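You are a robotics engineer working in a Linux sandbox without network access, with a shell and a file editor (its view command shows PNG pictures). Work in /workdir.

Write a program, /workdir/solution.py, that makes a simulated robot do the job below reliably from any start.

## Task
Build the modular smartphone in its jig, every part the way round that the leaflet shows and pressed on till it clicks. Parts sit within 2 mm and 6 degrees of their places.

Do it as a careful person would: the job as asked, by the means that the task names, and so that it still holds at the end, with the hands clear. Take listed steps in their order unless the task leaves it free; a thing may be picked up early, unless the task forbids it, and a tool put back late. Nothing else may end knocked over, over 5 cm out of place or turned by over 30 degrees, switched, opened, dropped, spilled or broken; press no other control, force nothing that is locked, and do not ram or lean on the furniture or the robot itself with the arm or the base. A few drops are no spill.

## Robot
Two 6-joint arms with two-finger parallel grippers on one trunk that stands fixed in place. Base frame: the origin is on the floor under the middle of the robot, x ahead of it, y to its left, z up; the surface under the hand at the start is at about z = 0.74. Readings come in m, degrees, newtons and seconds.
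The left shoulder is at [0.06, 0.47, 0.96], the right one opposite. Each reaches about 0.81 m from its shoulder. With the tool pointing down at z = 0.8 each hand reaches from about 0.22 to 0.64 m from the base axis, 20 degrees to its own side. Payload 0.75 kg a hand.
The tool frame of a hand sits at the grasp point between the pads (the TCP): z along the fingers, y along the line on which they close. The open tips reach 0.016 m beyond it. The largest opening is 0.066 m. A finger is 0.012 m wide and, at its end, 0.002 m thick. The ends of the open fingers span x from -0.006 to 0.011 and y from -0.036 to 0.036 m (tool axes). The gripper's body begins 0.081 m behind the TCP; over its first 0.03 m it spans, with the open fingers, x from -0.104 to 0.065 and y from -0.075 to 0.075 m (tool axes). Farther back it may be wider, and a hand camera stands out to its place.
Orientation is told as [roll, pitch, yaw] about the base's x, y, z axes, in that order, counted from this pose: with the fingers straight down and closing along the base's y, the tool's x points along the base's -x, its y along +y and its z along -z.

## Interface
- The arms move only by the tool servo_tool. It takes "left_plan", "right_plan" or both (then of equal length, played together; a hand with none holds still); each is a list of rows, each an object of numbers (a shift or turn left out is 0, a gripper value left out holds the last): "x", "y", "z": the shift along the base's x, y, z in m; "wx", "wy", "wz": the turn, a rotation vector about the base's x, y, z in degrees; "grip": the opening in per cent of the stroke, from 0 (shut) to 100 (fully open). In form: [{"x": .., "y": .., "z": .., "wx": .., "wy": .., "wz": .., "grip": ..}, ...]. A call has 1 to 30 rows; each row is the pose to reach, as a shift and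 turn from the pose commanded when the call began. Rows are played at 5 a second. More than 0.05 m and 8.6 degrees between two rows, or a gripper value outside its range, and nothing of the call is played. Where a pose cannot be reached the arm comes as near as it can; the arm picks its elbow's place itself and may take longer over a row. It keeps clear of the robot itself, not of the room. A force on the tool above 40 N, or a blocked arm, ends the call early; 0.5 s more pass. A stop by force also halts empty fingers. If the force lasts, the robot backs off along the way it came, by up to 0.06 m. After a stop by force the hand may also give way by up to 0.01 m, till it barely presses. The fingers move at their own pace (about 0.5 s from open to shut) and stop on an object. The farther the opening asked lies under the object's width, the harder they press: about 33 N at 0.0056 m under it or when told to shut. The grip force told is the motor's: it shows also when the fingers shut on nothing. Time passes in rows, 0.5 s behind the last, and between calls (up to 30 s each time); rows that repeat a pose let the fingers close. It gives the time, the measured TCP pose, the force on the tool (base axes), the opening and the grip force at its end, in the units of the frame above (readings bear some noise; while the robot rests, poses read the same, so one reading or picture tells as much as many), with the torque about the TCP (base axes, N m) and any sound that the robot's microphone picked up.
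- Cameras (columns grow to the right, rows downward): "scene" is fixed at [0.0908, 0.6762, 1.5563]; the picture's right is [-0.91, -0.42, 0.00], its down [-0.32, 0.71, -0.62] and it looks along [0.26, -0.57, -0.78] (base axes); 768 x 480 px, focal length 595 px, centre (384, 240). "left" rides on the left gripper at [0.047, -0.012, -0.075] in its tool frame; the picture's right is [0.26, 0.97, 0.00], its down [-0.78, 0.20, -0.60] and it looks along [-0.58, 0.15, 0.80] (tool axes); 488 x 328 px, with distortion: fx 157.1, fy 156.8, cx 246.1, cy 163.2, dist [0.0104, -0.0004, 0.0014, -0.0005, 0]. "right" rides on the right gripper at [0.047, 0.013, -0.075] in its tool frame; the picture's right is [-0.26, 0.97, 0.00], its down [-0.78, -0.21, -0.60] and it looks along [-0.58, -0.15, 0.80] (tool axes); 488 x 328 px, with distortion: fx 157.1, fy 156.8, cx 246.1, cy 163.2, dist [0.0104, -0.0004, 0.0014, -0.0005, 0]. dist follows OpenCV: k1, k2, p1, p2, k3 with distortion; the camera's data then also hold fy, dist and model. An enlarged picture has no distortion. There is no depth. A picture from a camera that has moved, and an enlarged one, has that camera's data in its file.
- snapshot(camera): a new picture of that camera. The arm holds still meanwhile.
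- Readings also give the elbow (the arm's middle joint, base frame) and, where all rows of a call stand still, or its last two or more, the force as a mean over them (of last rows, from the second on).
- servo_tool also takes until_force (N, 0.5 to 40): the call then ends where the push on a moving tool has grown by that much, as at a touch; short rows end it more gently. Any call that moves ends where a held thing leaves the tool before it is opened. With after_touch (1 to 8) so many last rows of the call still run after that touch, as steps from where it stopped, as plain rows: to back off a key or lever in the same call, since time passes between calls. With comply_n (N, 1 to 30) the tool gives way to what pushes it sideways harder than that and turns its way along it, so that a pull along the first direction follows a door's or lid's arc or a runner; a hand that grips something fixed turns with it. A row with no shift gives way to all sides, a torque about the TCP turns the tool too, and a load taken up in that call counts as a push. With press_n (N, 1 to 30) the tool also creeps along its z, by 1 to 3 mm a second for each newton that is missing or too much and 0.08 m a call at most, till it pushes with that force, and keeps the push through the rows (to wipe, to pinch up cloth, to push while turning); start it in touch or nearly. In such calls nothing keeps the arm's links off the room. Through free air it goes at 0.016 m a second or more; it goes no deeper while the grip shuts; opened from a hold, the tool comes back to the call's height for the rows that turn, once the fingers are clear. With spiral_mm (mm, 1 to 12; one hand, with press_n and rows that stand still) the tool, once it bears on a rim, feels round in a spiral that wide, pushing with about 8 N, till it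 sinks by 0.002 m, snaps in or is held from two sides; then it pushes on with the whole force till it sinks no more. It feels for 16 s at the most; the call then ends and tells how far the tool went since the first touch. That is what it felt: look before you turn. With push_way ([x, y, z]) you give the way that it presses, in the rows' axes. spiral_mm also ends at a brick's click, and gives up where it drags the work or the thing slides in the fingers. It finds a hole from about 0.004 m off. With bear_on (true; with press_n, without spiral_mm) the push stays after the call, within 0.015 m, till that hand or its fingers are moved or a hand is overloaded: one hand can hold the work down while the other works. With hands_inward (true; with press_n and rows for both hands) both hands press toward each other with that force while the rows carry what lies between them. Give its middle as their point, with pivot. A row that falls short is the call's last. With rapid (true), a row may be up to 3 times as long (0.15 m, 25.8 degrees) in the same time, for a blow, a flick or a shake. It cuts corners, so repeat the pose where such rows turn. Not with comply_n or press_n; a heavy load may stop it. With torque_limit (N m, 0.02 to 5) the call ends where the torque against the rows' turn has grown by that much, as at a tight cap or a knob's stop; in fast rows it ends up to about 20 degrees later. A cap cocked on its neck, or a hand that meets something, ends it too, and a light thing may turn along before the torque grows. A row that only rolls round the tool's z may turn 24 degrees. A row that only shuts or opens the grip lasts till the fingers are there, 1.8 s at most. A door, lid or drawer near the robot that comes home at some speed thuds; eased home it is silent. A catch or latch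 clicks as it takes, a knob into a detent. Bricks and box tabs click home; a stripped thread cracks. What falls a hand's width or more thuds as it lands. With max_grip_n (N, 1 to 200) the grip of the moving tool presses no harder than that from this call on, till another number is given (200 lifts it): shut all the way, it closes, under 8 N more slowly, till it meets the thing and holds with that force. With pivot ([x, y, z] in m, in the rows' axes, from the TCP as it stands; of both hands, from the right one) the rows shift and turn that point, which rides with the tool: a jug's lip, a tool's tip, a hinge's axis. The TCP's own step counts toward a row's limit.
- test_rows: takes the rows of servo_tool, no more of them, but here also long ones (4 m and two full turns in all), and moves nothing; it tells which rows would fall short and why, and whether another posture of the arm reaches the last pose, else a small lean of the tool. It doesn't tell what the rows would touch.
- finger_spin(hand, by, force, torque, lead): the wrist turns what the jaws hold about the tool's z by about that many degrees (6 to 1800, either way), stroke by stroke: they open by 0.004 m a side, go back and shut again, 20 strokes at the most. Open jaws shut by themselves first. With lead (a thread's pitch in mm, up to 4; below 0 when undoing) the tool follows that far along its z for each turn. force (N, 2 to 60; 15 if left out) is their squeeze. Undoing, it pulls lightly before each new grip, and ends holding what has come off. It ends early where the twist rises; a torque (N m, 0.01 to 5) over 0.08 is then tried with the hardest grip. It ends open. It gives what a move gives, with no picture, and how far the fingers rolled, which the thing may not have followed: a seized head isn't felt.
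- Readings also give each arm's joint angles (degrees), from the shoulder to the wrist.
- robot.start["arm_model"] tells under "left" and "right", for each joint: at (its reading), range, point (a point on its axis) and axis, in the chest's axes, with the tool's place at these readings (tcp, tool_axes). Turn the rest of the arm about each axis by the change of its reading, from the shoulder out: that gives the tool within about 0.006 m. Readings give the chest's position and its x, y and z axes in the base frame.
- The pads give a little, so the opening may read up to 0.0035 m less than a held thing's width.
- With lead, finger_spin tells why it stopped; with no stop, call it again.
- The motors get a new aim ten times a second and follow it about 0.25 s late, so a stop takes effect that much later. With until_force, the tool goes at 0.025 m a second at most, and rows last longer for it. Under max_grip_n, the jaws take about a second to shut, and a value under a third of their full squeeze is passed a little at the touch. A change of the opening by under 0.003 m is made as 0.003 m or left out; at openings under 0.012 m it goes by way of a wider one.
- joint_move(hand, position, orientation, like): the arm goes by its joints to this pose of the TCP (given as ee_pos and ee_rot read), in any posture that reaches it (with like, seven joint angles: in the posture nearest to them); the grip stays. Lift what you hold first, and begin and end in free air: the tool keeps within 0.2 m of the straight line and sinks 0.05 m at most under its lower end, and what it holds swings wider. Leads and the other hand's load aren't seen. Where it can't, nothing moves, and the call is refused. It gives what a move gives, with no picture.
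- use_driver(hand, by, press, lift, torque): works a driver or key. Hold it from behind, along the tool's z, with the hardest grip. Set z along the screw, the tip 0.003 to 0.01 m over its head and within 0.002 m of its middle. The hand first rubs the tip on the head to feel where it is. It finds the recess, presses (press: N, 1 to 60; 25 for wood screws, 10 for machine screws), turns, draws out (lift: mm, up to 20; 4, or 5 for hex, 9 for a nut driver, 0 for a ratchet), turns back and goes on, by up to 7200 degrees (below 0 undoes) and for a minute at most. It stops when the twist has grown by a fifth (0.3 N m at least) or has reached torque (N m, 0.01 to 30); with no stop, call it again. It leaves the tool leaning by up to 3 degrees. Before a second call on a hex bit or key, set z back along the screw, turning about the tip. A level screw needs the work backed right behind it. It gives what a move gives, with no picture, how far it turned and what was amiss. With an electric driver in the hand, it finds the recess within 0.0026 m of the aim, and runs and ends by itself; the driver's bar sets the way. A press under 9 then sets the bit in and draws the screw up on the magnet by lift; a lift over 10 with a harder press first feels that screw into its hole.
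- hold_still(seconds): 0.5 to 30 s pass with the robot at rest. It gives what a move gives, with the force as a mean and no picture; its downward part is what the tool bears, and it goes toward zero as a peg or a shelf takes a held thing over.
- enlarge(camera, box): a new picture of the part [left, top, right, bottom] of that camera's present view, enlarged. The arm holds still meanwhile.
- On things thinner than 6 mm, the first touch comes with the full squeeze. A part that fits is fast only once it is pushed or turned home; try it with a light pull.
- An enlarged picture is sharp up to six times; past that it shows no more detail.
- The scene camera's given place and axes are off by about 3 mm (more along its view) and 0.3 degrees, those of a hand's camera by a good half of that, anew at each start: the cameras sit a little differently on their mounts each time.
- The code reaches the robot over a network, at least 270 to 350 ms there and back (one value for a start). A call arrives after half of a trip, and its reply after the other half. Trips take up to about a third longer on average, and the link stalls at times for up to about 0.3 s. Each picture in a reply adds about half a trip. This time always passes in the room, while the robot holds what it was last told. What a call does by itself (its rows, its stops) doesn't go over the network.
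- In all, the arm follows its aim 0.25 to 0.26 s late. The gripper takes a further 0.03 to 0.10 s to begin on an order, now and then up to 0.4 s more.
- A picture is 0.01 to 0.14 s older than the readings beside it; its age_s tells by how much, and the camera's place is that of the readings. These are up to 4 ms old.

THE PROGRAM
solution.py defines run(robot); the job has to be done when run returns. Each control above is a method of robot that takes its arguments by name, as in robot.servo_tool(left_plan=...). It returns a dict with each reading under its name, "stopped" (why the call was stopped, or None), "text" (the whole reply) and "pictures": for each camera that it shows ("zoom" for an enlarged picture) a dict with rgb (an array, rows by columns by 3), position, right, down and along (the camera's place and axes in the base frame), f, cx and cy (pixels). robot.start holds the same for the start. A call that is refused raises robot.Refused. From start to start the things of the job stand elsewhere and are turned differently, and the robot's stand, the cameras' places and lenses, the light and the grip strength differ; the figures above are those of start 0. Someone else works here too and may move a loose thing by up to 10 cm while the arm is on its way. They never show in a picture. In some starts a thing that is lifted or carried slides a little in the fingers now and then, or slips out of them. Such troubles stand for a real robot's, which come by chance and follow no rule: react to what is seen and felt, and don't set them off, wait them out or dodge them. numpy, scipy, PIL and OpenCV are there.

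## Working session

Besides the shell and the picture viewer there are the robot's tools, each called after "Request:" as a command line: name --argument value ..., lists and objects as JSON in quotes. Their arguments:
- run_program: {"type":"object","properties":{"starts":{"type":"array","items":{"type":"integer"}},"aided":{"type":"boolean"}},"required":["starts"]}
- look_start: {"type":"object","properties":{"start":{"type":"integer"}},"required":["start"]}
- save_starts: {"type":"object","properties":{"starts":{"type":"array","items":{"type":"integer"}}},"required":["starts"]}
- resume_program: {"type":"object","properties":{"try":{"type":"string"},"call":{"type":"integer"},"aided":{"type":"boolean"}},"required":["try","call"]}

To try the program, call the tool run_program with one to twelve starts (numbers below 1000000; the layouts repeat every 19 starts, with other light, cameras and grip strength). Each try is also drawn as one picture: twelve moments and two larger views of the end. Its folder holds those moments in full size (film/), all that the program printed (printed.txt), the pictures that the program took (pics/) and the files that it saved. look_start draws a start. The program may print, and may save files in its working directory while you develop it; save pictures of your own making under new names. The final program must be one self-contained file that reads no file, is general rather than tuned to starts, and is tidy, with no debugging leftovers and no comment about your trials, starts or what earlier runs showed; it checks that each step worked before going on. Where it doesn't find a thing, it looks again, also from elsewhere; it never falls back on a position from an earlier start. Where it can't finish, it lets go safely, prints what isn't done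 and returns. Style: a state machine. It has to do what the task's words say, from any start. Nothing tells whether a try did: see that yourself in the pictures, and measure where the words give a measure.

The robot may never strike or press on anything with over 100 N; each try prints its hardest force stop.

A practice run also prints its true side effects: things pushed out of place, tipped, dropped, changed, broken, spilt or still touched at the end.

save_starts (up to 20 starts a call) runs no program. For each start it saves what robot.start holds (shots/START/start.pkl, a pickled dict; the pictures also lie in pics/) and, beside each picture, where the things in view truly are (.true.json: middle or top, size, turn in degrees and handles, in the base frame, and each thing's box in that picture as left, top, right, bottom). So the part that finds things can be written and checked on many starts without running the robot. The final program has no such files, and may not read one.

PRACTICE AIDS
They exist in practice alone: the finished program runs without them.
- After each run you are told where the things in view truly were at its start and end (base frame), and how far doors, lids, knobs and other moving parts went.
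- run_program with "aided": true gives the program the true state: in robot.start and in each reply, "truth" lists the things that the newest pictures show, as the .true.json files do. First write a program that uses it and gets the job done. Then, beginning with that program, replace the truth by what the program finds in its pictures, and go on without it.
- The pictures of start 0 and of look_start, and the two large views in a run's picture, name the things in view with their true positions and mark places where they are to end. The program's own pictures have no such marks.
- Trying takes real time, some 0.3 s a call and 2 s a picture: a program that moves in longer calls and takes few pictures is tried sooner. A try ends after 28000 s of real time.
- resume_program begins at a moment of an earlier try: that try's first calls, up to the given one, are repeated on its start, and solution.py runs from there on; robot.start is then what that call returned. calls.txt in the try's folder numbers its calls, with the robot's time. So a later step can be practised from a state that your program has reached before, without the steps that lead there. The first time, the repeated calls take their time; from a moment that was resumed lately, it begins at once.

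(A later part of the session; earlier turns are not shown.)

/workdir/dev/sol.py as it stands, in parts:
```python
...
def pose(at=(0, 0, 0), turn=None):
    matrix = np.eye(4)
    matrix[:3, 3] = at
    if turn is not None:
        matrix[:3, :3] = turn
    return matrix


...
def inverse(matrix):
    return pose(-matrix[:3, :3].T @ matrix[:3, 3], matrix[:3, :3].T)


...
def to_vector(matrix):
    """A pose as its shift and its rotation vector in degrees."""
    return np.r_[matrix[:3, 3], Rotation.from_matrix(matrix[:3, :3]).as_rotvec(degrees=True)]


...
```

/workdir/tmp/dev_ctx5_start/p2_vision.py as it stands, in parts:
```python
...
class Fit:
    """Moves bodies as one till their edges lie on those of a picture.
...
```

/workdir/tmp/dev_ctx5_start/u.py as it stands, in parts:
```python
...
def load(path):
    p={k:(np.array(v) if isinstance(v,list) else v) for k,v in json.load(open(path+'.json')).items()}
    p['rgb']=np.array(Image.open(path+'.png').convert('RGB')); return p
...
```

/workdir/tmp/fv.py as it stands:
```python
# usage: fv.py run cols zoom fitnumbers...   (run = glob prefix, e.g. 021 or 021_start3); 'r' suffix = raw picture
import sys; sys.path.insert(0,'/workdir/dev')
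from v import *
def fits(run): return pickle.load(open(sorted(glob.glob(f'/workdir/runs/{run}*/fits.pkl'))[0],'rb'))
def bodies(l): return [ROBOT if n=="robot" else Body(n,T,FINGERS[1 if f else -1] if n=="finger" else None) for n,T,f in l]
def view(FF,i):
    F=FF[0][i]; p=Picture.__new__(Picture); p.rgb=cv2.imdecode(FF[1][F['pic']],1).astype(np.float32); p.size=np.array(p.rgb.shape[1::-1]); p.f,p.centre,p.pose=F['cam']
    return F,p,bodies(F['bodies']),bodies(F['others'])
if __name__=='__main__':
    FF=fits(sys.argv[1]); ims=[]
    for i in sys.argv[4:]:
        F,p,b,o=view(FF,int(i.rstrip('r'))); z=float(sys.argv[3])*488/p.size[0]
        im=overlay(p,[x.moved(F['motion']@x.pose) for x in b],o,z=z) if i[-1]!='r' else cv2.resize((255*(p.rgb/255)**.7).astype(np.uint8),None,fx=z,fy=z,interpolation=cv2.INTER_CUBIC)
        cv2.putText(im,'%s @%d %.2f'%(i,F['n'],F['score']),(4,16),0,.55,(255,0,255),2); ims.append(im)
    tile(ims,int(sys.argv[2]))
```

View /workdir/tmp/a.png

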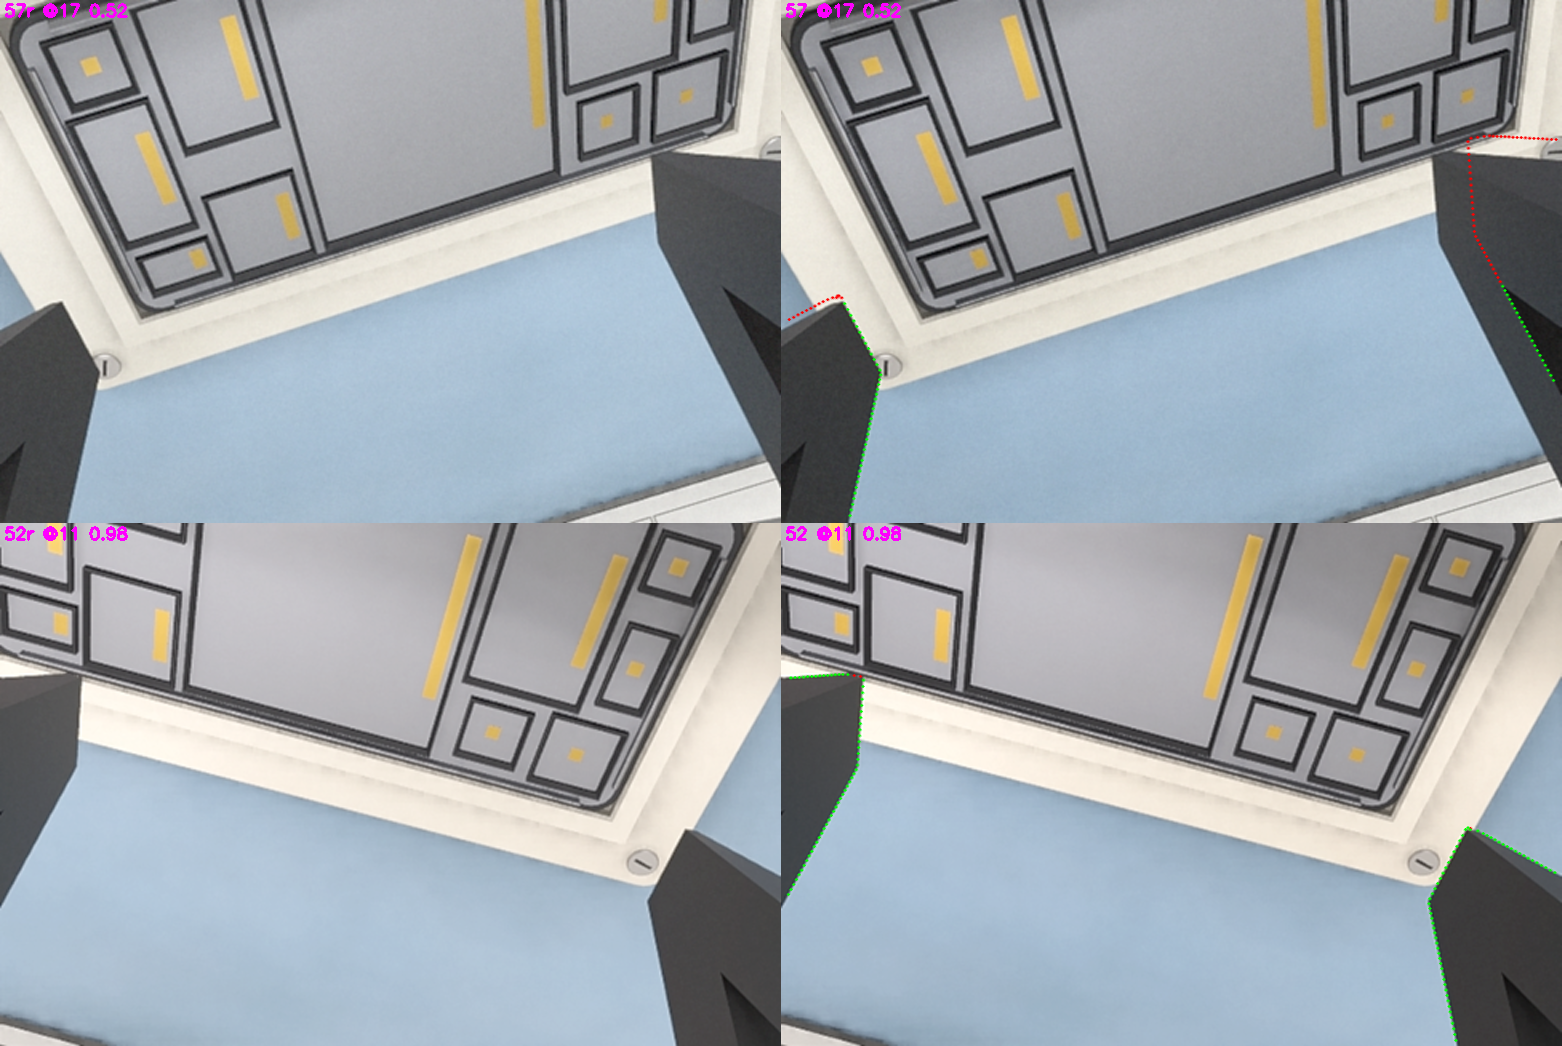

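```bash
cd /workdir; python tmp/fv.py 029_start21 3 1.05 235r 238r 242r 244r 246r 266r 286r 306r 450 608 841 921
```

```text
(no output)
```

View /workdir/tmp/a.png

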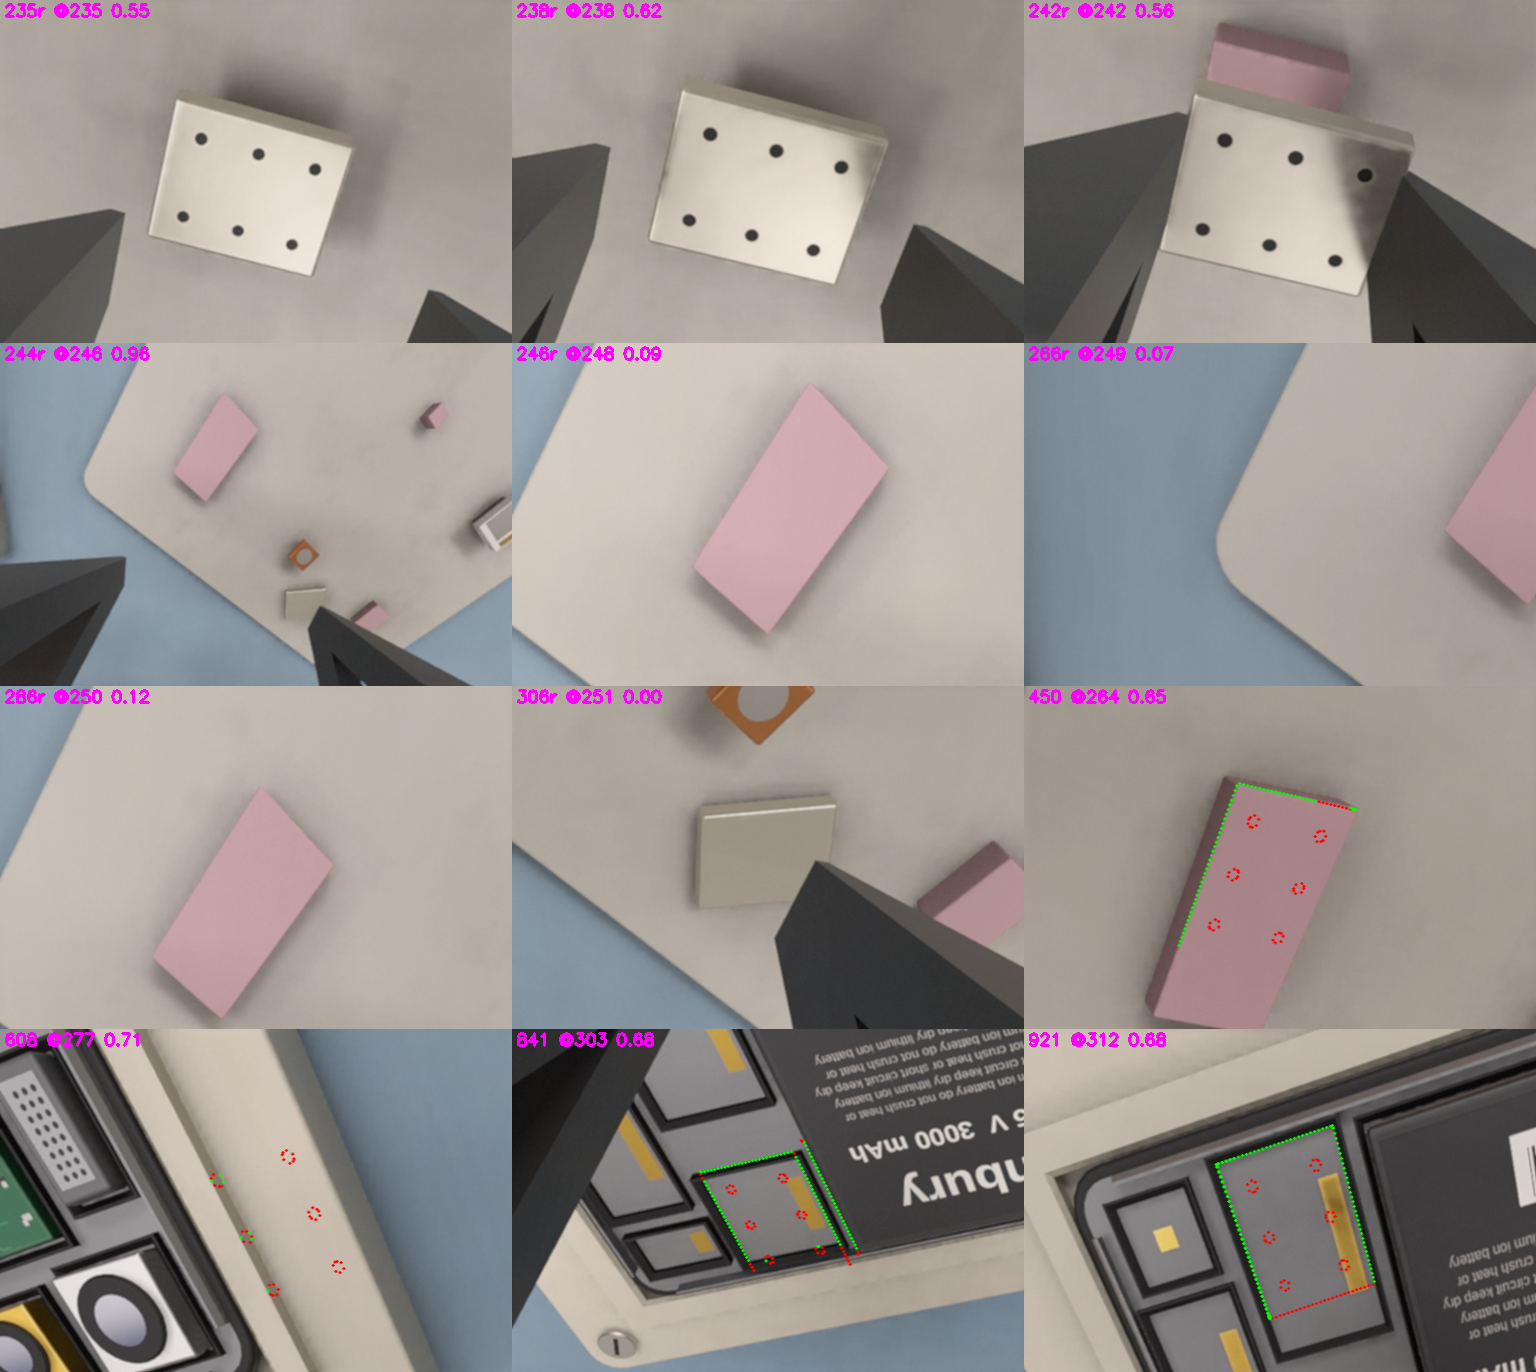

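```bash
cd /workdir; cat > tmp/sl.py <<'E'
import sys,pickle,glob,numpy as np
np.set_printoptions(precision=1,suppress=True,linewidth=200)
for d in sorted(sum([glob.glob(f'runs/{a}*/log.pkl') for a in sys.argv[1:]],[])):
    st,log=pickle.load(open(d,'rb'))
    for i,(n,name,k,r) in enumerate(log):
        if r.get('stopped') and 'left the tool' in r['stopped']:
            side='left' if 'left_plan' in k else 'right'
            prev=[x for x in log[:i] if x[1]=='servo_tool'][-1][3]
            print(d,n,'t %.1f->%.1f'%(prev['time'],r['time']),r['stopped'][:32],'rows',len(k[side+'_plan']),1000*np.array(prev[side+'_ee_pos']),'->',1000*np.array(r[side+'_ee_pos']),'w',prev[side+'_grip_width'],r[side+'_grip_width'],'F',prev[side+'_grasp_force'],r[side+'_grasp_force'],[l for l in r['text'].split('\n') if l.startswith('heard')])
E
python tmp/sl.py 02; grep -n "TROUBLE" runs/029_start3[467]/log.txt | cut -c1-150; cat tmp/tt.py; python - <<'E'
import pickle
st,log=pickle.load(open('/workdir/runs/029_start21/log.pkl','rb'))
print(log[242][3]['text'][:900])
for x in log[240:252]:
    t=x[3].get('truth')
    if t: print(x[0],[ (a) for a in t if 'shield' in a['name']])
E
```

```text
runs/029_start21/log.pkl 243 t 517.7->521.5 stopped in row 9 (left hand): th rows 21 [409.3 534.7 787.7] -> [392.1 443.7 811.1] w 0.0208 0.0161 F 25.7 0.0 []
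runs/029_start34/log.pkl 34 t 109.5->112.6 stopped in row 9 (right hand): t rows 14 [382.6  38.6 823.6] -> [372.4 121.5 805.3] w 0.0589 0.0528 F 18.2 0.0 []
runs/029_start34/log.pkl 60 t 162.8->166.8 stopped in row 7 (left hand): th rows 10 [375.5 135.4 784.4] -> [375.7 132.6 779.5] w 0.0551 0.0486 F 20.8 1.9 []
runs/029_start34/log.pkl 265 t 578.6->582.3 stopped in row 8 (left hand): th rows 20 [386.8 424.8 787.1] -> [374.2 337.3 806.4] w 0.0171 0.0129 F 21.4 0.0 []
runs/029_start36/log.pkl 37 t 119.3->122.3 stopped in row 6 (right hand): t rows 26 [ 461.2 -163.1  787.6] -> [ 434.9 -108.8  809.2] w 0.0548 0.05 F 32.0 0.0 []
runs/029_start36/log.pkl 272 t 580.5->583.9 stopped in row 8 (left hand): th rows 13 [420.  272.  790.7] -> [420.4 170.3 810.7] w 0.0149 0.0103 F 33.2 0.0 []
runs/029_start34/log.txt:94:   TROUBLE stopped in row 9 (right hand): the held thing left the tool; the commanded pose is now the measured one
runs/029_start34/log.txt:149:   TROUBLE stopped in row 7 (left hand): the held thing left the tool; the commanded pose is now the measured one
runs/029_start34/log.txt:196:   TROUBLE the hand doesn't come to its place
runs/029_start34/log.txt:489:   TROUBLE stopped in row 8 (left hand): the held thing left the tool; the commanded pose is now the measured one
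runs/029_start34/log.txt:965:   TROUBLE the hand doesn't come to its place
runs/029_start34/log.txt:1032:   TROUBLE the fingers didn't close on the part
runs/029_start34/log.txt:1081:   TROUBLE the fingers didn't close on the part
runs/029_start34/log.txt:1145:   TROUBLE the hand doesn't come to its place
runs/029_start34/log.txt:1211:   TROUBLE the hand doesn't come to its place
runs/029_start34/log.txt:1261:   TROUBLE the fingers didn't close on the part
runs/029_start34/log.txt:1325:   TROUBLE the hand doesn't come to its place
runs/029_start34/log.txt:1404:   TROUBLE the fingers didn't close on the part
runs/029_start36/log.txt:151:   TROUBLE stopped in row 6 (right hand): the held thing left the tool; the commanded pose is now the measured one
runs/029_start36/log.txt:534:   TROUBLE stopped in row 8 (left hand): the held thing left the tool; the commanded pose is now the measured one
runs/029_start36/log.txt:622:   TROUBLE the part doesn't come down in its place
runs/029_start37/log.txt:858:   TROUBLE the part isn't seen in the fingers
# tt.py run [name...]: changes of the truth over the calls, in the seat's axes
import sys; sys.path.insert(0,'dev')
from v import *
d=sorted(glob.glob(f'runs/{sys.argv[1]}*'))[0]; st,log=pickle.load(open(d+'/log.pkl','rb'))
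J=pickle.load(open('tmp/layouts.pkl','rb'))[int(d.split('start')[-1])%19]['jig']; last={}
for n,name,k,r in log:
    for t in r.get('truth') or []:
        if t['name'] not in TN or TN[t['name']]=='jig': continue
        m=TN[t['name']]
        if sys.argv[2:] and not any(a in m for a in sys.argv[2:]): continue
        v=np.r_[apply(inverse(J@pose(SEATS[m])),1e3*np.array(t['centre']))[:2],1e3*np.array(t['foot_top_z'])-757,wrap(t['yaw']+90)]
        if m not in last or np.abs(v-last[m]).max()>.05: print(n,m,v,{a:b for a,b in t.items() if a not in('name','centre','foot_top_z','yaw','box','size','handles')} if m not in last else '')
        last[m]=v
time: 521.5
left_ee_pos: [0.3921, 0.4437, 0.8111]
left_ee_rot: [0.4, 1.4, -106.8]
left_wrist_force: [0.7, -0.4, -0.2]
left_wrist_torque: [0.03, 0.03, 0.01]
left_grip_width: 0.0161
left_grasp_force: 0.0
left_joint angles: [5.3, 14.4, 0.0, 124.2, -2.1, 40.8, -100.0]
left_elbow: [0.192, 0.4578, 1.236]
right_ee_pos: [0.3009, -0.4411, 0.9956]
right_ee_rot: [-0.3, 0.9, 3.6]
right_wrist_force: [-0.6, 0.0, -0.2]
right_wrist_torque: [-0.02, 0.0, 0.02]
right_grip_width: 0.066
right_grasp_force: 0.1
right_joint angles: [7.0, -19.9, 0.0, 122.9, -0.2, 78.1, 3.5]
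right_elbow: [0.0139, -0.4761, 1.2619]
left joints allow a turn about the tool's z of: [70.0, -270.0]
chest position: [-0.0, -0.0001, 0.9601]
chest axes: [[1.0, 0.0, 0.0], [0.0, 1.0, 0.0], [0.0, 0.0, 1.0]]
stopped in row 9 (left hand): the held thing left the tool; the commanded pose is now the measured one
241 [{'name': 'chip shield', 'centre': [0.41, 0.538, 0.772], 'size': [0.018, 0.022, 0.004], 'yaw': -115.0, 'tilt': 1, 'foot_top_z': [0.77, 0.774]}]
242 [{'name': 'chip shield', 'centre': [0.41, 0.538, 0.772], 'size': [0.018, 0.022, 0.004], 'yaw': -115.0, 'tilt': 1, 'foot_top_z': [0.77, 0.774]}]
243 [{'name': 'chip shield', 'centre': [0.411, 0.499, 0.747], 'size': [0.018, 0.022, 0.004], 'yaw': 20.0, 'tilt': 180, 'foot_top_z': [0.745, 0.749]}]
244 [{'name': 'chip shield', 'centre': [0.411, 0.499, 0.747], 'size': [0.018, 0.022, 0.004], 'yaw': 20.0, 'tilt': 180, 'foot_top_z': [0.745, 0.749]}]
245 [{'name': 'chip shield', 'centre': [0.411, 0.499, 0.747], 'size': [0.018, 0.022, 0.004], 'yaw': 20.0, 'tilt': 180, 'foot_top_z': [0.745, 0.749]}]
246 [{'name': 'chip shield', 'centre': [0.411, 0.499, 0.747], 'size': [0.018, 0.022, 0.004], 'yaw': 20.0, 'tilt': 180, 'foot_top_z': [0.745, 0.749]}]
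247 [{'name': 'chip shield', 'centre': [0.411, 0.499, 0.747], 'size': [0.018, 0.022, 0.004], 'yaw': 20.0, 'tilt': 180, 'foot_top_z': [0.745, 0.749]}]
248 [{'name': 'chip shield', 'centre': [0.411, 0.499, 0.747], 'size': [0.018, 0.022, 0.004], 'yaw': 20.0, 'tilt': 180, 'foot_top_z': [0.745, 0.749]}]
249 [{'name': 'chip shield', 'centre': [0.411, 0.499, 0.747], 'size': [0.018, 0.022, 0.004], 'yaw': 20.0, 'tilt': 180, 'foot_top_z': [0.745, 0.749]}]
250 [{'name': 'chip shield', 'centre': [0.411, 0.499, 0.747], 'size': [0.018, 0.022, 0.004], 'yaw': 20.0, 'tilt': 180, 'foot_top_z': [0.745, 0.749]}]
251 [{'name': 'chip shield', 'centre': [0.411, 0.499, 0.747], 'size': [0.018, 0.022, 0.004], 'yaw': 20.0, 'tilt': 180, 'foot_top_z': [0.745, 0.749]}]
252 [{'name': 'chip shield', 'centre': [0.411, 0.499, 0.747], 'size': [0.018, 0.022, 0.004], 'yaw': 20.0, 'tilt': 180, 'foot_top_z': [0.745, 0.749]}]
```

```bash
cd /workdir; cat > tmp/th.py <<'E'
# th.py run name first last: raw truth changes
import sys,pickle,glob
st,log=pickle.load(open(sorted(glob.glob(f'/workdir/runs/{sys.argv[1]}*/log.pkl'))[0],'rb')); last=None
for n,name,k,r in log:
    if len(sys.argv)>3 and not int(sys.argv[3])<=n<=int(sys.argv[4]): continue
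    for t in r.get('truth') or []:
        if sys.argv[2] in t['name']:
            v=(t['centre'],t['yaw'],t.get('tilt'),t['foot_top_z'])
            if v!=last: print(n,'t %.1f'%r.get('time',0),*v)
            last=v
E
python tmp/th.py 029_start34 battery 20 110; echo; python tmp/th.py 029_start34 shield 255 300;echo; python tmp/th.py 029_start36 battery 25 60; echo; python tmp/th.py 029_start36 earp 240 340; sed -n 80,200p runs/029_start34/log.txt | grep -v "fit#" | cut -c1-140
```

```text
20 t 0.0 [0.409, -0.233, 0.745] 116.0 4 [0.74, 0.751]
31 t 101.8 [0.41, -0.232, 0.77] 116.0 8 [0.762, 0.777]
32 t 0.0 [0.41, -0.233, 0.77] 116.0 8 [0.763, 0.777]
33 t 109.5 [0.385, 0.042, 0.808] -44.0 32 [0.785, 0.832]
34 t 112.6 [0.377, 0.107, 0.763] -82.0 0 [0.76, 0.766]
49 t 148.3 [0.377, 0.108, 0.763] -82.0 1 [0.76, 0.766]
50 t 151.1 [0.376, 0.108, 0.774] -82.0 0 [0.771, 0.777]
52 t 154.2 [0.371, 0.14, 0.784] -90.0 0 [0.781, 0.787]
55 t 158.7 [0.374, 0.139, 0.772] -90.0 1 [0.769, 0.776]
56 t 160.8 [0.373, 0.142, 0.771] -91.0 1 [0.768, 0.775]
57 t 162.8 [0.373, 0.14, 0.77] -90.0 1 [0.767, 0.774]
60 t 166.8 [0.373, 0.14, 0.762] -90.0 2 [0.758, 0.766]
61 t 170.7 [0.373, 0.141, 0.762] -90.0 0 [0.759, 0.765]
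71 t 190.5 [0.373, 0.139, 0.762] -90.0 2 [0.758, 0.765]
107 t 263.5 [0.373, 0.139, 0.761] -90.0 2 [0.758, 0.765]
108 t 265.4 [0.373, 0.139, 0.762] -90.0 2 [0.758, 0.765]

255 t 560.9 [0.382, 0.426, 0.754] -88.0 0 [0.752, 0.756]
263 t 578.6 [0.383, 0.426, 0.772] -88.0 1 [0.77, 0.774]
264 t 0.0 [0.382, 0.426, 0.772] -88.0 0 [0.77, 0.774]
265 t 582.3 [0.377, 0.394, 0.747] 84.0 180 [0.745, 0.749]

25 t 98.7 [0.468, -0.167, 0.755] 68.0 0 [0.752, 0.758]
34 t 116.1 [0.469, -0.166, 0.755] 68.0 0 [0.752, 0.758]
35 t 119.3 [0.469, -0.165, 0.774] 69.0 0 [0.771, 0.777]
36 t 0.0 [0.468, -0.166, 0.774] 68.0 0 [0.771, 0.777]
37 t 122.3 [0.46, -0.148, 0.755] 75.0 0 [0.752, 0.757]
50 t 153.4 [0.46, -0.147, 0.755] 75.0 0 [0.752, 0.758]
51 t 156.6 [0.461, -0.146, 0.774] 75.0 0 [0.771, 0.777]
53 t 164.0 [0.343, 0.057, 0.817] -84.0 43 [0.789, 0.845]
54 t 169.3 [0.267, 0.177, 0.766] 177.0 1 [0.763, 0.769]
55 t 0.0 [0.267, 0.178, 0.766] 177.0 1 [0.763, 0.769]
56 t 172.8 [0.267, 0.18, 0.752] 176.0 1 [0.748, 0.755]
58 t 176.2 [0.267, 0.18, 0.743] 177.0 0 [0.74, 0.746]

240 t 0.0 [0.418, 0.28, 0.754] -79.0 0 [0.752, 0.757]
269 t 577.2 [0.42, 0.28, 0.755] -79.0 0 [0.752, 0.757]
270 t 580.5 [0.42, 0.279, 0.773] -79.0 1 [0.771, 0.776]
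272 t 583.9 [0.422, 0.217, 0.742] -82.0 0 [0.74, 0.745]
285 t 608.1 [0.424, 0.217, 0.743] -82.0 1 [0.741, 0.746]
286 t 612.4 [0.425, 0.216, 0.776] -82.0 1 [0.773, 0.778]
288 t 615.7 [0.422, 0.159, 0.785] -90.0 1 [0.783, 0.788]
289 t 0.0 [0.423, 0.159, 0.785] -90.0 1 [0.783, 0.788]
291 t 619.9 [0.424, 0.158, 0.771] -90.0 1 [0.768, 0.774]
293 t 0.0 [0.424, 0.157, 0.771] -90.0 1 [0.769, 0.774]
294 t 624.0 [0.425, 0.156, 0.762] -90.0 2 [0.76, 0.765]
295 t 626.0 [0.425, 0.157, 0.766] -90.0 2 [0.764, 0.769]
296 t 628.9 [0.423, 0.156, 0.762] -90.0 1 [0.759, 0.765]
297 t 630.9 [0.425, 0.156, 0.767] -90.0 2 [0.764, 0.77]
298 t 633.8 [0.423, 0.156, 0.762] -90.0 1 [0.759, 0.765]
299 t 635.8 [0.425, 0.156, 0.767] -90.0 1 [0.765, 0.77]
300 t 638.6 [0.426, 0.157, 0.762] -90.0 2 [0.76, 0.765]
302 t 0.0 [0.426, 0.157, 0.763] -90.0 2 [0.76, 0.765]
304 t 643.2 [0.423, 0.156, 0.765] -90.0 2 [0.763, 0.768]
305 t 646.1 [0.425, 0.156, 0.762] -90.0 2 [0.76, 0.765]
306 t 648.1 [0.424, 0.157, 0.768] -90.0 2 [0.765, 0.77]
307 t 651.0 [0.425, 0.156, 0.762] -90.0 2 [0.76, 0.765]
308 t 653.0 [0.424, 0.157, 0.767] -90.0 2 [0.764, 0.769]
309 t 655.8 [0.423, 0.156, 0.762] -90.0 2 [0.759, 0.765]
310 t 657.9 [0.425, 0.157, 0.766] -90.0 2 [0.763, 0.769]
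311 t 660.7 [0.423, 0.157, 0.762] -90.0 2 [0.759, 0.765]
312 t 661.9 [0.423, 0.157, 0.762] -90.0 2 [0.76, 0.765]
315 t 665.3 [0.425, 0.156, 0.767] -90.0 2 [0.764, 0.77]
316 t 668.1 [0.424, 0.157, 0.762] -90.0 2 [0.76, 0.765]
317 t 669.3 [0.425, 0.156, 0.763] -90.0 3 [0.76, 0.765]
320 t 672.7 [0.424, 0.157, 0.768] -90.0 3 [0.765, 0.771]
321 t 675.6 [0.423, 0.156, 0.762] -90.0 3 [0.759, 0.765]
322 t 677.6 [0.425, 0.156, 0.766] -90.0 4 [0.763, 0.769]
323 t 680.5 [0.422, 0.159, 0.763] -90.0 2 [0.76, 0.766]
324 t 682.5 [0.422, 0.158, 0.766] -90.0 2 [0.764, 0.769]
325 t 685.3 [0.423, 0.159, 0.763] -90.0 2 [0.76, 0.766]
326 t 686.5 [0.422, 0.16, 0.763] -90.0 2 [0.761, 0.766]
328 t 0.0 [0.423, 0.16, 0.763] -90.0 2 [0.761, 0.766]
329 t 689.8 [0.424, 0.157, 0.768] -90.0 2 [0.765, 0.771]
330 t 692.7 [0.423, 0.157, 0.762] -90.0 3 [0.76, 0.765]
331 t 694.8 [0.423, 0.158, 0.765] -90.0 2 [0.763, 0.768]
332 t 697.6 [0.423, 0.157, 0.762] -90.0 2 [0.759, 0.765]
333 t 699.7 [0.425, 0.157, 0.766] -91.0 3 [0.763, 0.769]
334 t 703.5 [0.425, 0.157, 0.793] -91.0 3 [0.79, 0.796]
335 t 708.7 [0.33, -0.015, 0.762] -63.0 2 [0.759, 0.764]
336 t 0.0 [0.33, -0.015, 0.762] -63.0 2 [0.759, 0.765]
338 t 712.7 [0.331, -0.023, 0.752] -63.0 3 [0.749, 0.754]
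339 t 714.7 [0.33, -0.021, 0.752] -63.0 2 [0.749, 0.754]
340 t 716.9 [0.331, -0.024, 0.749] -63.0 4 [0.746, 0.752]
    R settle @25 (1) [0.78 0.03 0.46 0.06 0.05 0.1 ] Fz -0.8 open 66.1 r 414
    R settle @29 (3) [-0.05  0.67  0.05  0.63  0.17 -0.12] Fz -0.2 open 66.1 r 414
    R grip @30 (1) [ 405.39 -240.89  747.63] Fz -0.1 open 58.9 r 414
== set_down ['battery'] @32 t=102
   !! 34 stopped in row 9 (right hand): the held thing left the tool; the commanded pose is now the measured one ['stopped in row 9 (right h
    R travel @34 (2) [  1.57 -13.5    9.84  -2.29  -3.87   6.2 ] Fz -0.4 open 52.8 r 670
   TROUBLE stopped in row 9 (right hand): the held thing left the tool; the commanded pose is now the measured one
== recover ['battery'] @34 t=113
== find ['battery'] @35 t=115
    R travel @37 (2) [-0.55 -1.12 -3.63  0.03 -0.25 -0.01] Fz -0.3 open 52.8 r 241
    L travel @38 (1) [-1.81  2.39 -0.72  0.2   0.31  0.17] Fz -0.5 open 66.1 r 463
== plan ['battery'] @41 t=129
   route left tilt 0 width 56.0 + 9 cost 0.3 seat from [371.97 103.06 759.2 ] yaw -82 tilt 1
== pick ['battery'] @41 t=129
    L travel @42 (1) [ 0.38 -0.91 -0.86  0.06 -0.23 -0.25] Fz -1.0 open 66.1 r 483
    L settle @45 (1) [-0.13 -0.39 -0.71 -0.16  0.36  0.14] Fz -1.3 open 66.1 r 482
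    L settle @48 (2) [-0.13 -0.03 -0.1  -0.1   0.34 -0.05] Fz -0.5 open 66.1 r 481
    L grip @49 (1) [371.98 103.71 761.54] Fz -0.1 open 55.1 r 481
== set_down ['battery'] @51 t=151
    L travel @52 (1) [-1.59 -0.05 -1.75  0.31  0.25 -0.22] Fz 0.0 open 55.1 r 454
    L settle @57 (3) [ 0.62 -0.06  0.06  0.47 -0.15 -0.16] Fz 0.4 open 55.1 r 455
   !! 60 stopped in row 7 (left hand): the held thing left the tool; the commanded pose is now the measured one ['stopped in row 7 (left han
    L land @60 (1) [ 0.75 -3.12  2.08 -0.49 -0.13 -0.06] Fz 3.2 open 48.6 r 457
   TROUBLE stopped in row 7 (left hand): the held thing left the tool; the commanded pose is now the measured one
== recover ['battery'] @60 t=167
== find ['battery'] @61 t=171
    L travel @62 (1) [ 0.66  1.33  0.56  0.29 -0.1   0.16] Fz -0.5 open 66.1 r 457
== plan ['battery'] @65 t=174
   route left tilt 0 width 56.0 + 9 cost 1.2 seat from [367.95 184.27 755.33] yaw 90 tilt 7
== pick ['battery'] @65 t=174
    L travel @66 (1) [-2.4  -0.07 -0.86 -0.12  0.05 -0.41] Fz -0.8 open 66.1 r 418
    L settle @69 (1) [0.78 1.22 0.18 0.07 0.09 0.41] Fz 0.1 open 66.1 r 420
   !! 71 None ['heard: snap']
    L settle @71 (1) [ 1.7  -1.04  6.41 -0.11 -0.35 -0.37] Fz 11.7 open 65.4 r 422
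   TROUBLE the hand doesn't come to its place
== recover ['battery'] @71 t=190
== plan ['battery'] @72 t=194
== advance ['battery'] @72 t=194
== plan ['logic board'] @72 t=194
```

```bash
cd /workdir; python tmp/fv.py 029_start21 3 1.05 235 238 242; cp tmp/a.png tmp/b.png; grep -n "fit#" runs/029_start34/log.txt | awk '$3=="@63"||$3=="@64"||$3=="@65"||$3=="@68"||$3=="@70"' | cut -c1-110 | awk '$5>0.5||$4!="battery"'; ls runs/029_start21/film | head -20; cat dev/v.py; cat tmp/mo.py
```

```text
153:      fit#113 @63 jig 0.83 [ 0.41 -0.27  0.28  0.09 -0.08 -0.05]
154:      fit#114 @63 jig 0.83 [ 0.41 -0.27  0.28  0.08 -0.08 -0.05]
155:      fit#115 @65 battery 0.61 [-2.64  4.3  -0.14 -7.5  13.1  -1.8 ]
163:      fit#123 @65 battery 0.60 [ -3.77   3.05   0.18 -20.67  17.31  -5.58]
167:      fit#127 @65 battery 0.62 [-2.11  3.61 -2.47 -2.3  12.28 -0.66]
171:      fit#131 @65 battery 0.65 [-0.52  2.36 -5.59 -0.27  6.9  -0.11]
184:      fit#140 @68 battery 0.66 [ 0.03 -0.16 -1.21 -0.13 -5.89 -0.12]
185:      fit#141 @68 battery 0.66 [-0.18  0.33 -0.1   0.65 -1.73  0.11]
186:      fit#142 @68 battery 0.71 [-0.27 -2.58  0.16  0.09 -1.57 -0.14]
191:      fit#146 @70 battery 0.66 [-0.14  0.23 -0.54  0.21  1.47  0.04]
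192:      fit#147 @70 battery 0.61 [-0.23 -0.99 -1.01  1.41  1.68 -0.12]
193:      fit#148 @70 battery 0.65 [-0.15 -3.05 -0.52 -0.1   1.31  0.03]
00_0s.png
01_31s.png
02_77s.png
03_123s.png
04_182s.png
05_254s.png
06_390s.png
07_540s.png
08_704s.png
09_788s.png
10_898s.png
11_1010s.png
import sys; sys.path.insert(0,'/workdir/dev')
import build; build.build()
from sol import *
import pickle,glob,json,time
from u import load,save
np.set_printoptions(precision=2,suppress=True,linewidth=200)
TN={'slim black battery':'battery','green logic board':'logic board','blue socket board':'socket board','large silver camera':'silver camera','gold camera':'gold camera','small red camera':'red camera','grey earpiece':'earpiece','black speaker box':'speaker','white card reader':'card reader','purple headphone module':'headphone module','copper vibration module':'vibration module','chip shield':'chip shield','amber flex strip':'flex strip','orange back shell':'back shell','black lens bezel':'lens bezel','smartphone frame':'jig'}
def truth(things):
    return {TN[t['name']]:flat(t['centre'][0]*1e3,t['centre'][1]*1e3,t['foot_top_z'][0]*1e3+(FLOOR_HEIGHT-14 if 'frame' in t['name'] else 0),t['yaw']) for t in things if t['name'] in TN}
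def readpose(r,h): return pose(1e3*np.array(r[h+'_ee_pos']),Rotation.from_euler('xyz',r[h+'_ee_rot'],degrees=True).as_matrix()@np.diag([-1.,1,-1]))
def overlay(p,bodies,others=[],z=2,gamma=.8):
    im=cv2.resize((255*(p.rgb/255)**gamma).astype(np.uint8),None,fx=z,fy=z,interpolation=cv2.INTER_CUBIC)
    e=Edges(p,bodies,others)
    if len(e.points):
        o,c=e.find(p,e.points,2)
        for q,a,b in zip(p.project(e.points)[0],o,c):
            cv2.circle(im,tuple(np.round(((q+.5)*z-.5)*16).astype(int).tolist()),14,(0,255,0) if abs(a)<1 and b>.3 else (255,0,0),-1,cv2.LINE_AA,4)
    return im
def render(p,bodies):
    W,H=p.size; uv=np.dstack(np.meshgrid(np.arange(W),np.arange(H))).reshape(-1,2).astype(float)
    return Cast(p,uv,bodies).colour.reshape(H,W,3)
def tile(ims,cols,name='a'):
    h=max(i.shape[0] for i in ims);w=max(i.shape[1] for i in ims)
    M=np.zeros((h*((len(ims)+cols-1)//cols),w*cols,3),np.uint8)
    for k,i in enumerate(ims): M[k//cols*h:k//cols*h+i.shape[0],k%cols*w:k%cols*w+i.shape[1]]=i
    save(M,name)
import sys, numpy as np
from PIL import Image, ImageDraw
# usage: mo.py out cols width files...
out,cols,w=sys.argv[1],int(sys.argv[2]),int(sys.argv[3])
fs=sys.argv[4:]
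ims=[Image.open(f).convert('RGB') for f in fs]
h=max(int(i.height*w/i.width) for i in ims)
rows=(len(ims)+cols-1)//cols
M=Image.new('RGB',(cols*w,rows*h))
for k,(i,f) in enumerate(zip(ims,fs)):
    i=i.resize((w,int(i.height*w/i.width)),Image.LANCZOS)
    ImageDraw.Draw(i).text((3,3),f.split('/')[-1][:-4],fill=(255,0,255))
    M.paste(i,((k%cols)*w,(k//cols)*h))
M.save(out)
```

View /workdir/tmp/b.png

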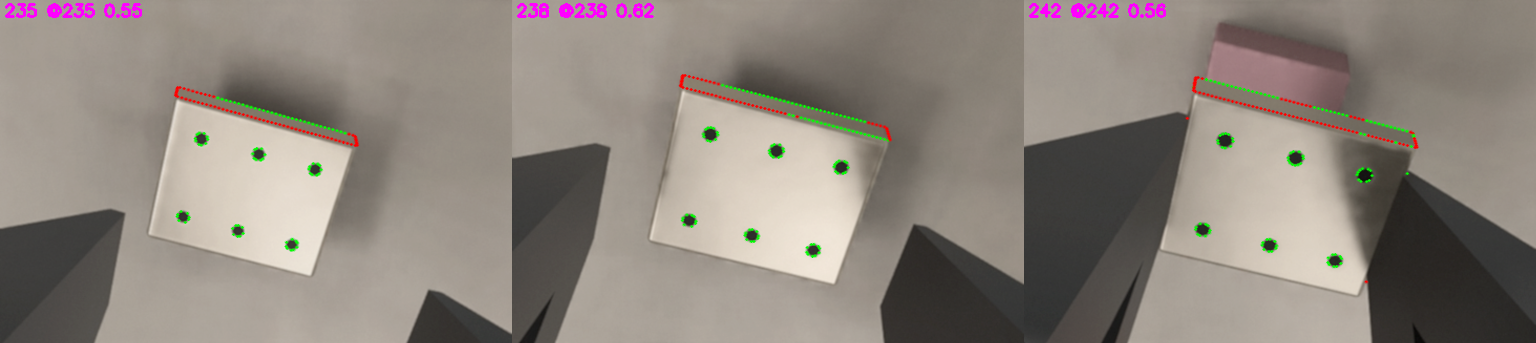

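```bash
cd /workdir; python -c "
from PIL import Image
im=Image.open('runs/029_start21/film/05_254s.png'); print(im.size)"; ls runs/027_start8/film; python tmp/mo.py tmp/a.png 2 800 runs/029_start21/film/0[2467]*.png
```

```text
(640, 400)
00_0s.png
01_32s.png
02_76s.png
03_108s.png
04_139s.png
05_177s.png
06_254s.png
07_317s.png
08_398s.png
09_492s.png
10_677s.png
11_777s.png
```

View /workdir/tmp/a.png

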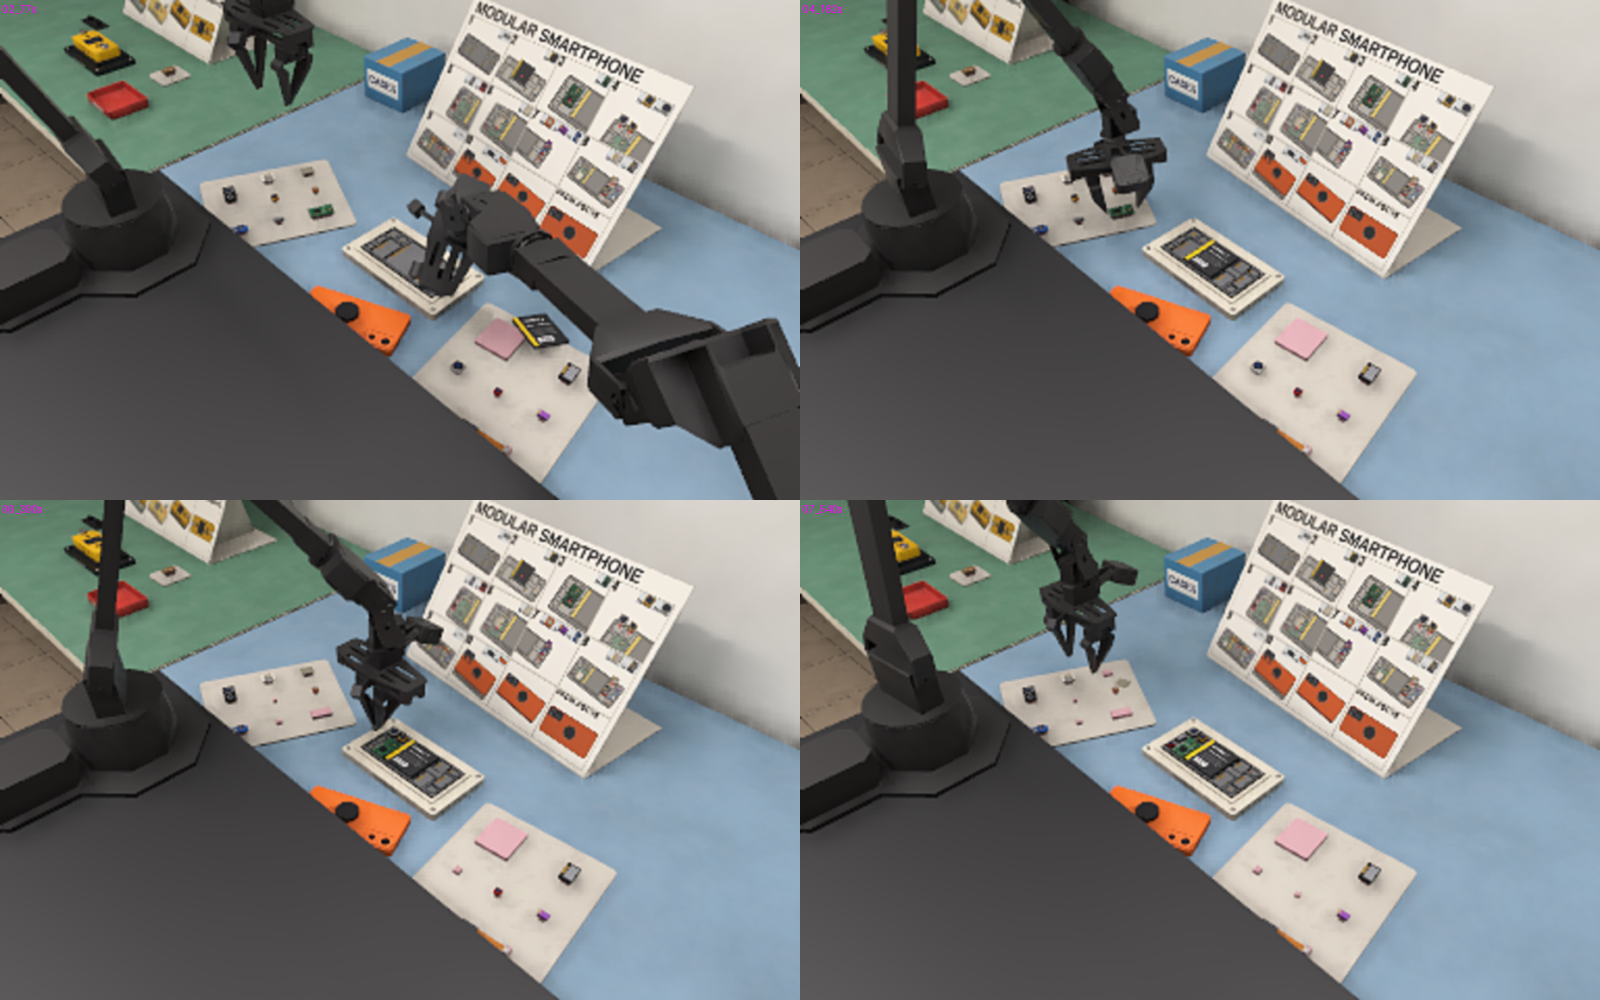

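```bash
cd /workdir; cp -r dev tmp/dev_ctx6_start; cat tmp/ed.py
cat > tmp/fc.py <<'E'
import sys; sys.path.insert(0,'tmp')
from fv import *
for d in sorted(glob.glob('runs/02[59]*/fits.pkl')):
    FF=pickle.load(open(d,'rb'))
    for i in [i for i,F in enumerate(FF[0]) if F['bodies'][0][0]=='finger'][:2]:
        F,p,b,o=view(FF,i); fr=F['frame']; out=[]
        for s in itertools.product((0,-3,3),(0,-3,3),(0,)):
            f=Fit(p,b,[],fr,F['doubt'],F['reaches'],fr@pose(s)@inverse(fr)); out.append((f.score,to_vector(inverse(fr)@f.motion@fr)[:3]))
        print(d[5:17],'%.2f'%F['score'],np.array([a for a,_ in out]),max(out,key=lambda a:a[0])[1])
E
python tmp/fc.py
```

```text
def sub(f,a,b,n=1):
    f='/workdir/dev/'+f; s=open(f).read(); assert s.count(a)>=1,(f,a); assert n==0 or s.count(a)==n,(f,a,s.count(a)); open(f,'w').write(s.replace(a,b))
def between(f,a,b,new):
    f='/workdir/dev/'+f; s=open(f).read(); i=s.index(a); j=s.index(b,i); open(f,'w').write(s[:i]+new+s[j:])
A,P,T,V='p3_arm.py','p4_plan.py','p5_task.py','p2_vision.py'
025_start12/ 0.96 [0.96 0.96 0.96 0.96 0.96 0.96 0.96 0.6  0.63] [ 0.2  -0.43  2.71]
025_start12/ 1.00 [1.   1.   1.   1.   1.   1.   1.   1.   0.53] [ 1.95 -0.12  0.77]
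025_start14/ 0.98 [0.98 0.98 0.98 0.98 0.98 0.98 0.98 0.53 0.98] [ 1.74  0.19 -0.17]
025_start14/ 1.00 [1.   1.   1.   1.   1.   1.   1.   0.51 1.  ] [-0.22  1.49 -1.76]
025_start18/ 1.00 [1.   1.   0.58 1.   1.   0.52 1.   1.   0.29] [ 1.45 -2.26  0.65]
025_start18/ 1.00 [1.   1.   1.   1.   1.   1.   1.   0.62 0.56] [-0.12  0.27  3.55]
025_start8/f 0.99 [0.99 0.55 0.99 0.99 0.99 0.99 0.99 0.55 0.99] [ 0.45  0.96 -1.18]
025_start8/f 1.00 [1.   1.   0.55 1.   1.   0.55 1.   1.   0.55] [-0.32 -1.34  0.7 ]
029_start21/ 1.00 [1.   0.49 1.   1.   1.   1.   1.   0.5  1.  ] [ 1.41  1.39 -0.98]
029_start21/ 0.97 [0.97 0.3  0.97 0.97 0.46 0.97 0.97 0.3  0.97] [-0.96  1.08  1.15]
029_start25/ 1.00 [1.   0.52 1.   1.   0.52 1.   1.   0.52 0.63] [-0.96  0.81  1.17]
029_start25/ 0.96 [0.96 0.96 0.51 0.96 0.96 0.51 0.96 0.96 0.51] [ 0.59 -1.99 -0.53]
029_start26/ 0.99 [0.99 0.99 0.6  0.99 0.99 0.99 0.96 0.56 0.6 ] [-1.18 -0.47  3.27]
029_start26/ 1.00 [1.   0.21 1.   1.   1.   1.   1.   0.22 1.  ] [ 1.64  2.77 -2.23]
029_start27/ 0.98 [0.98 0.98 0.98 0.98 0.98 0.98 0.98 0.98 0.98] [ 0.04 -1.05 -2.01]
029_start27/ 0.52 [0.52 1.   0.52 1.   1.   0.52 0.52 1.   0.18] [ 0.79 -3.89 -0.23]
029_start33/ 0.99 [0.99 0.52 0.99 0.99 0.56 0.99 0.99 0.52 0.99] [ 3.21  1.54 -3.35]
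029_start33/ 1.00 [1.   1.   1.   1.   1.   1.   0.43 0.4  0.43] [-0.24  0.32 -2.29]
029_start34/ 0.98 [0.98 0.98 0.98 0.98 0.98 0.98 0.98 0.98 0.98] [ 0.53 -0.72 -0.78]
029_start34/ 1.00 [1. 1. 1. 1. 1. 1. 1. 1. 1.] [ 3.56 -0.1  -2.7 ]
029_start36/ 0.99 [0.99 0.99 0.99 0.99 0.99 0.99 0.99 0.99 0.99] [ 2.9  -0.02 -0.05]
029_start36/ 1.00 [1. 1. 1. 1. 1. 1. 1. 1. 1.] [ 1.98 -0.74 -2.63]
029_start37/ 1.00 [1. 1. 1. 1. 1. 1. 1. 1. 1.] [ 2.26 -0.56 -2.83]
029_start37/ 0.87 [0.87 0.39 0.87 0.46 0.39 0.87 0.87 0.46 0.87] [ 4.56  1.55 -3.38]
```

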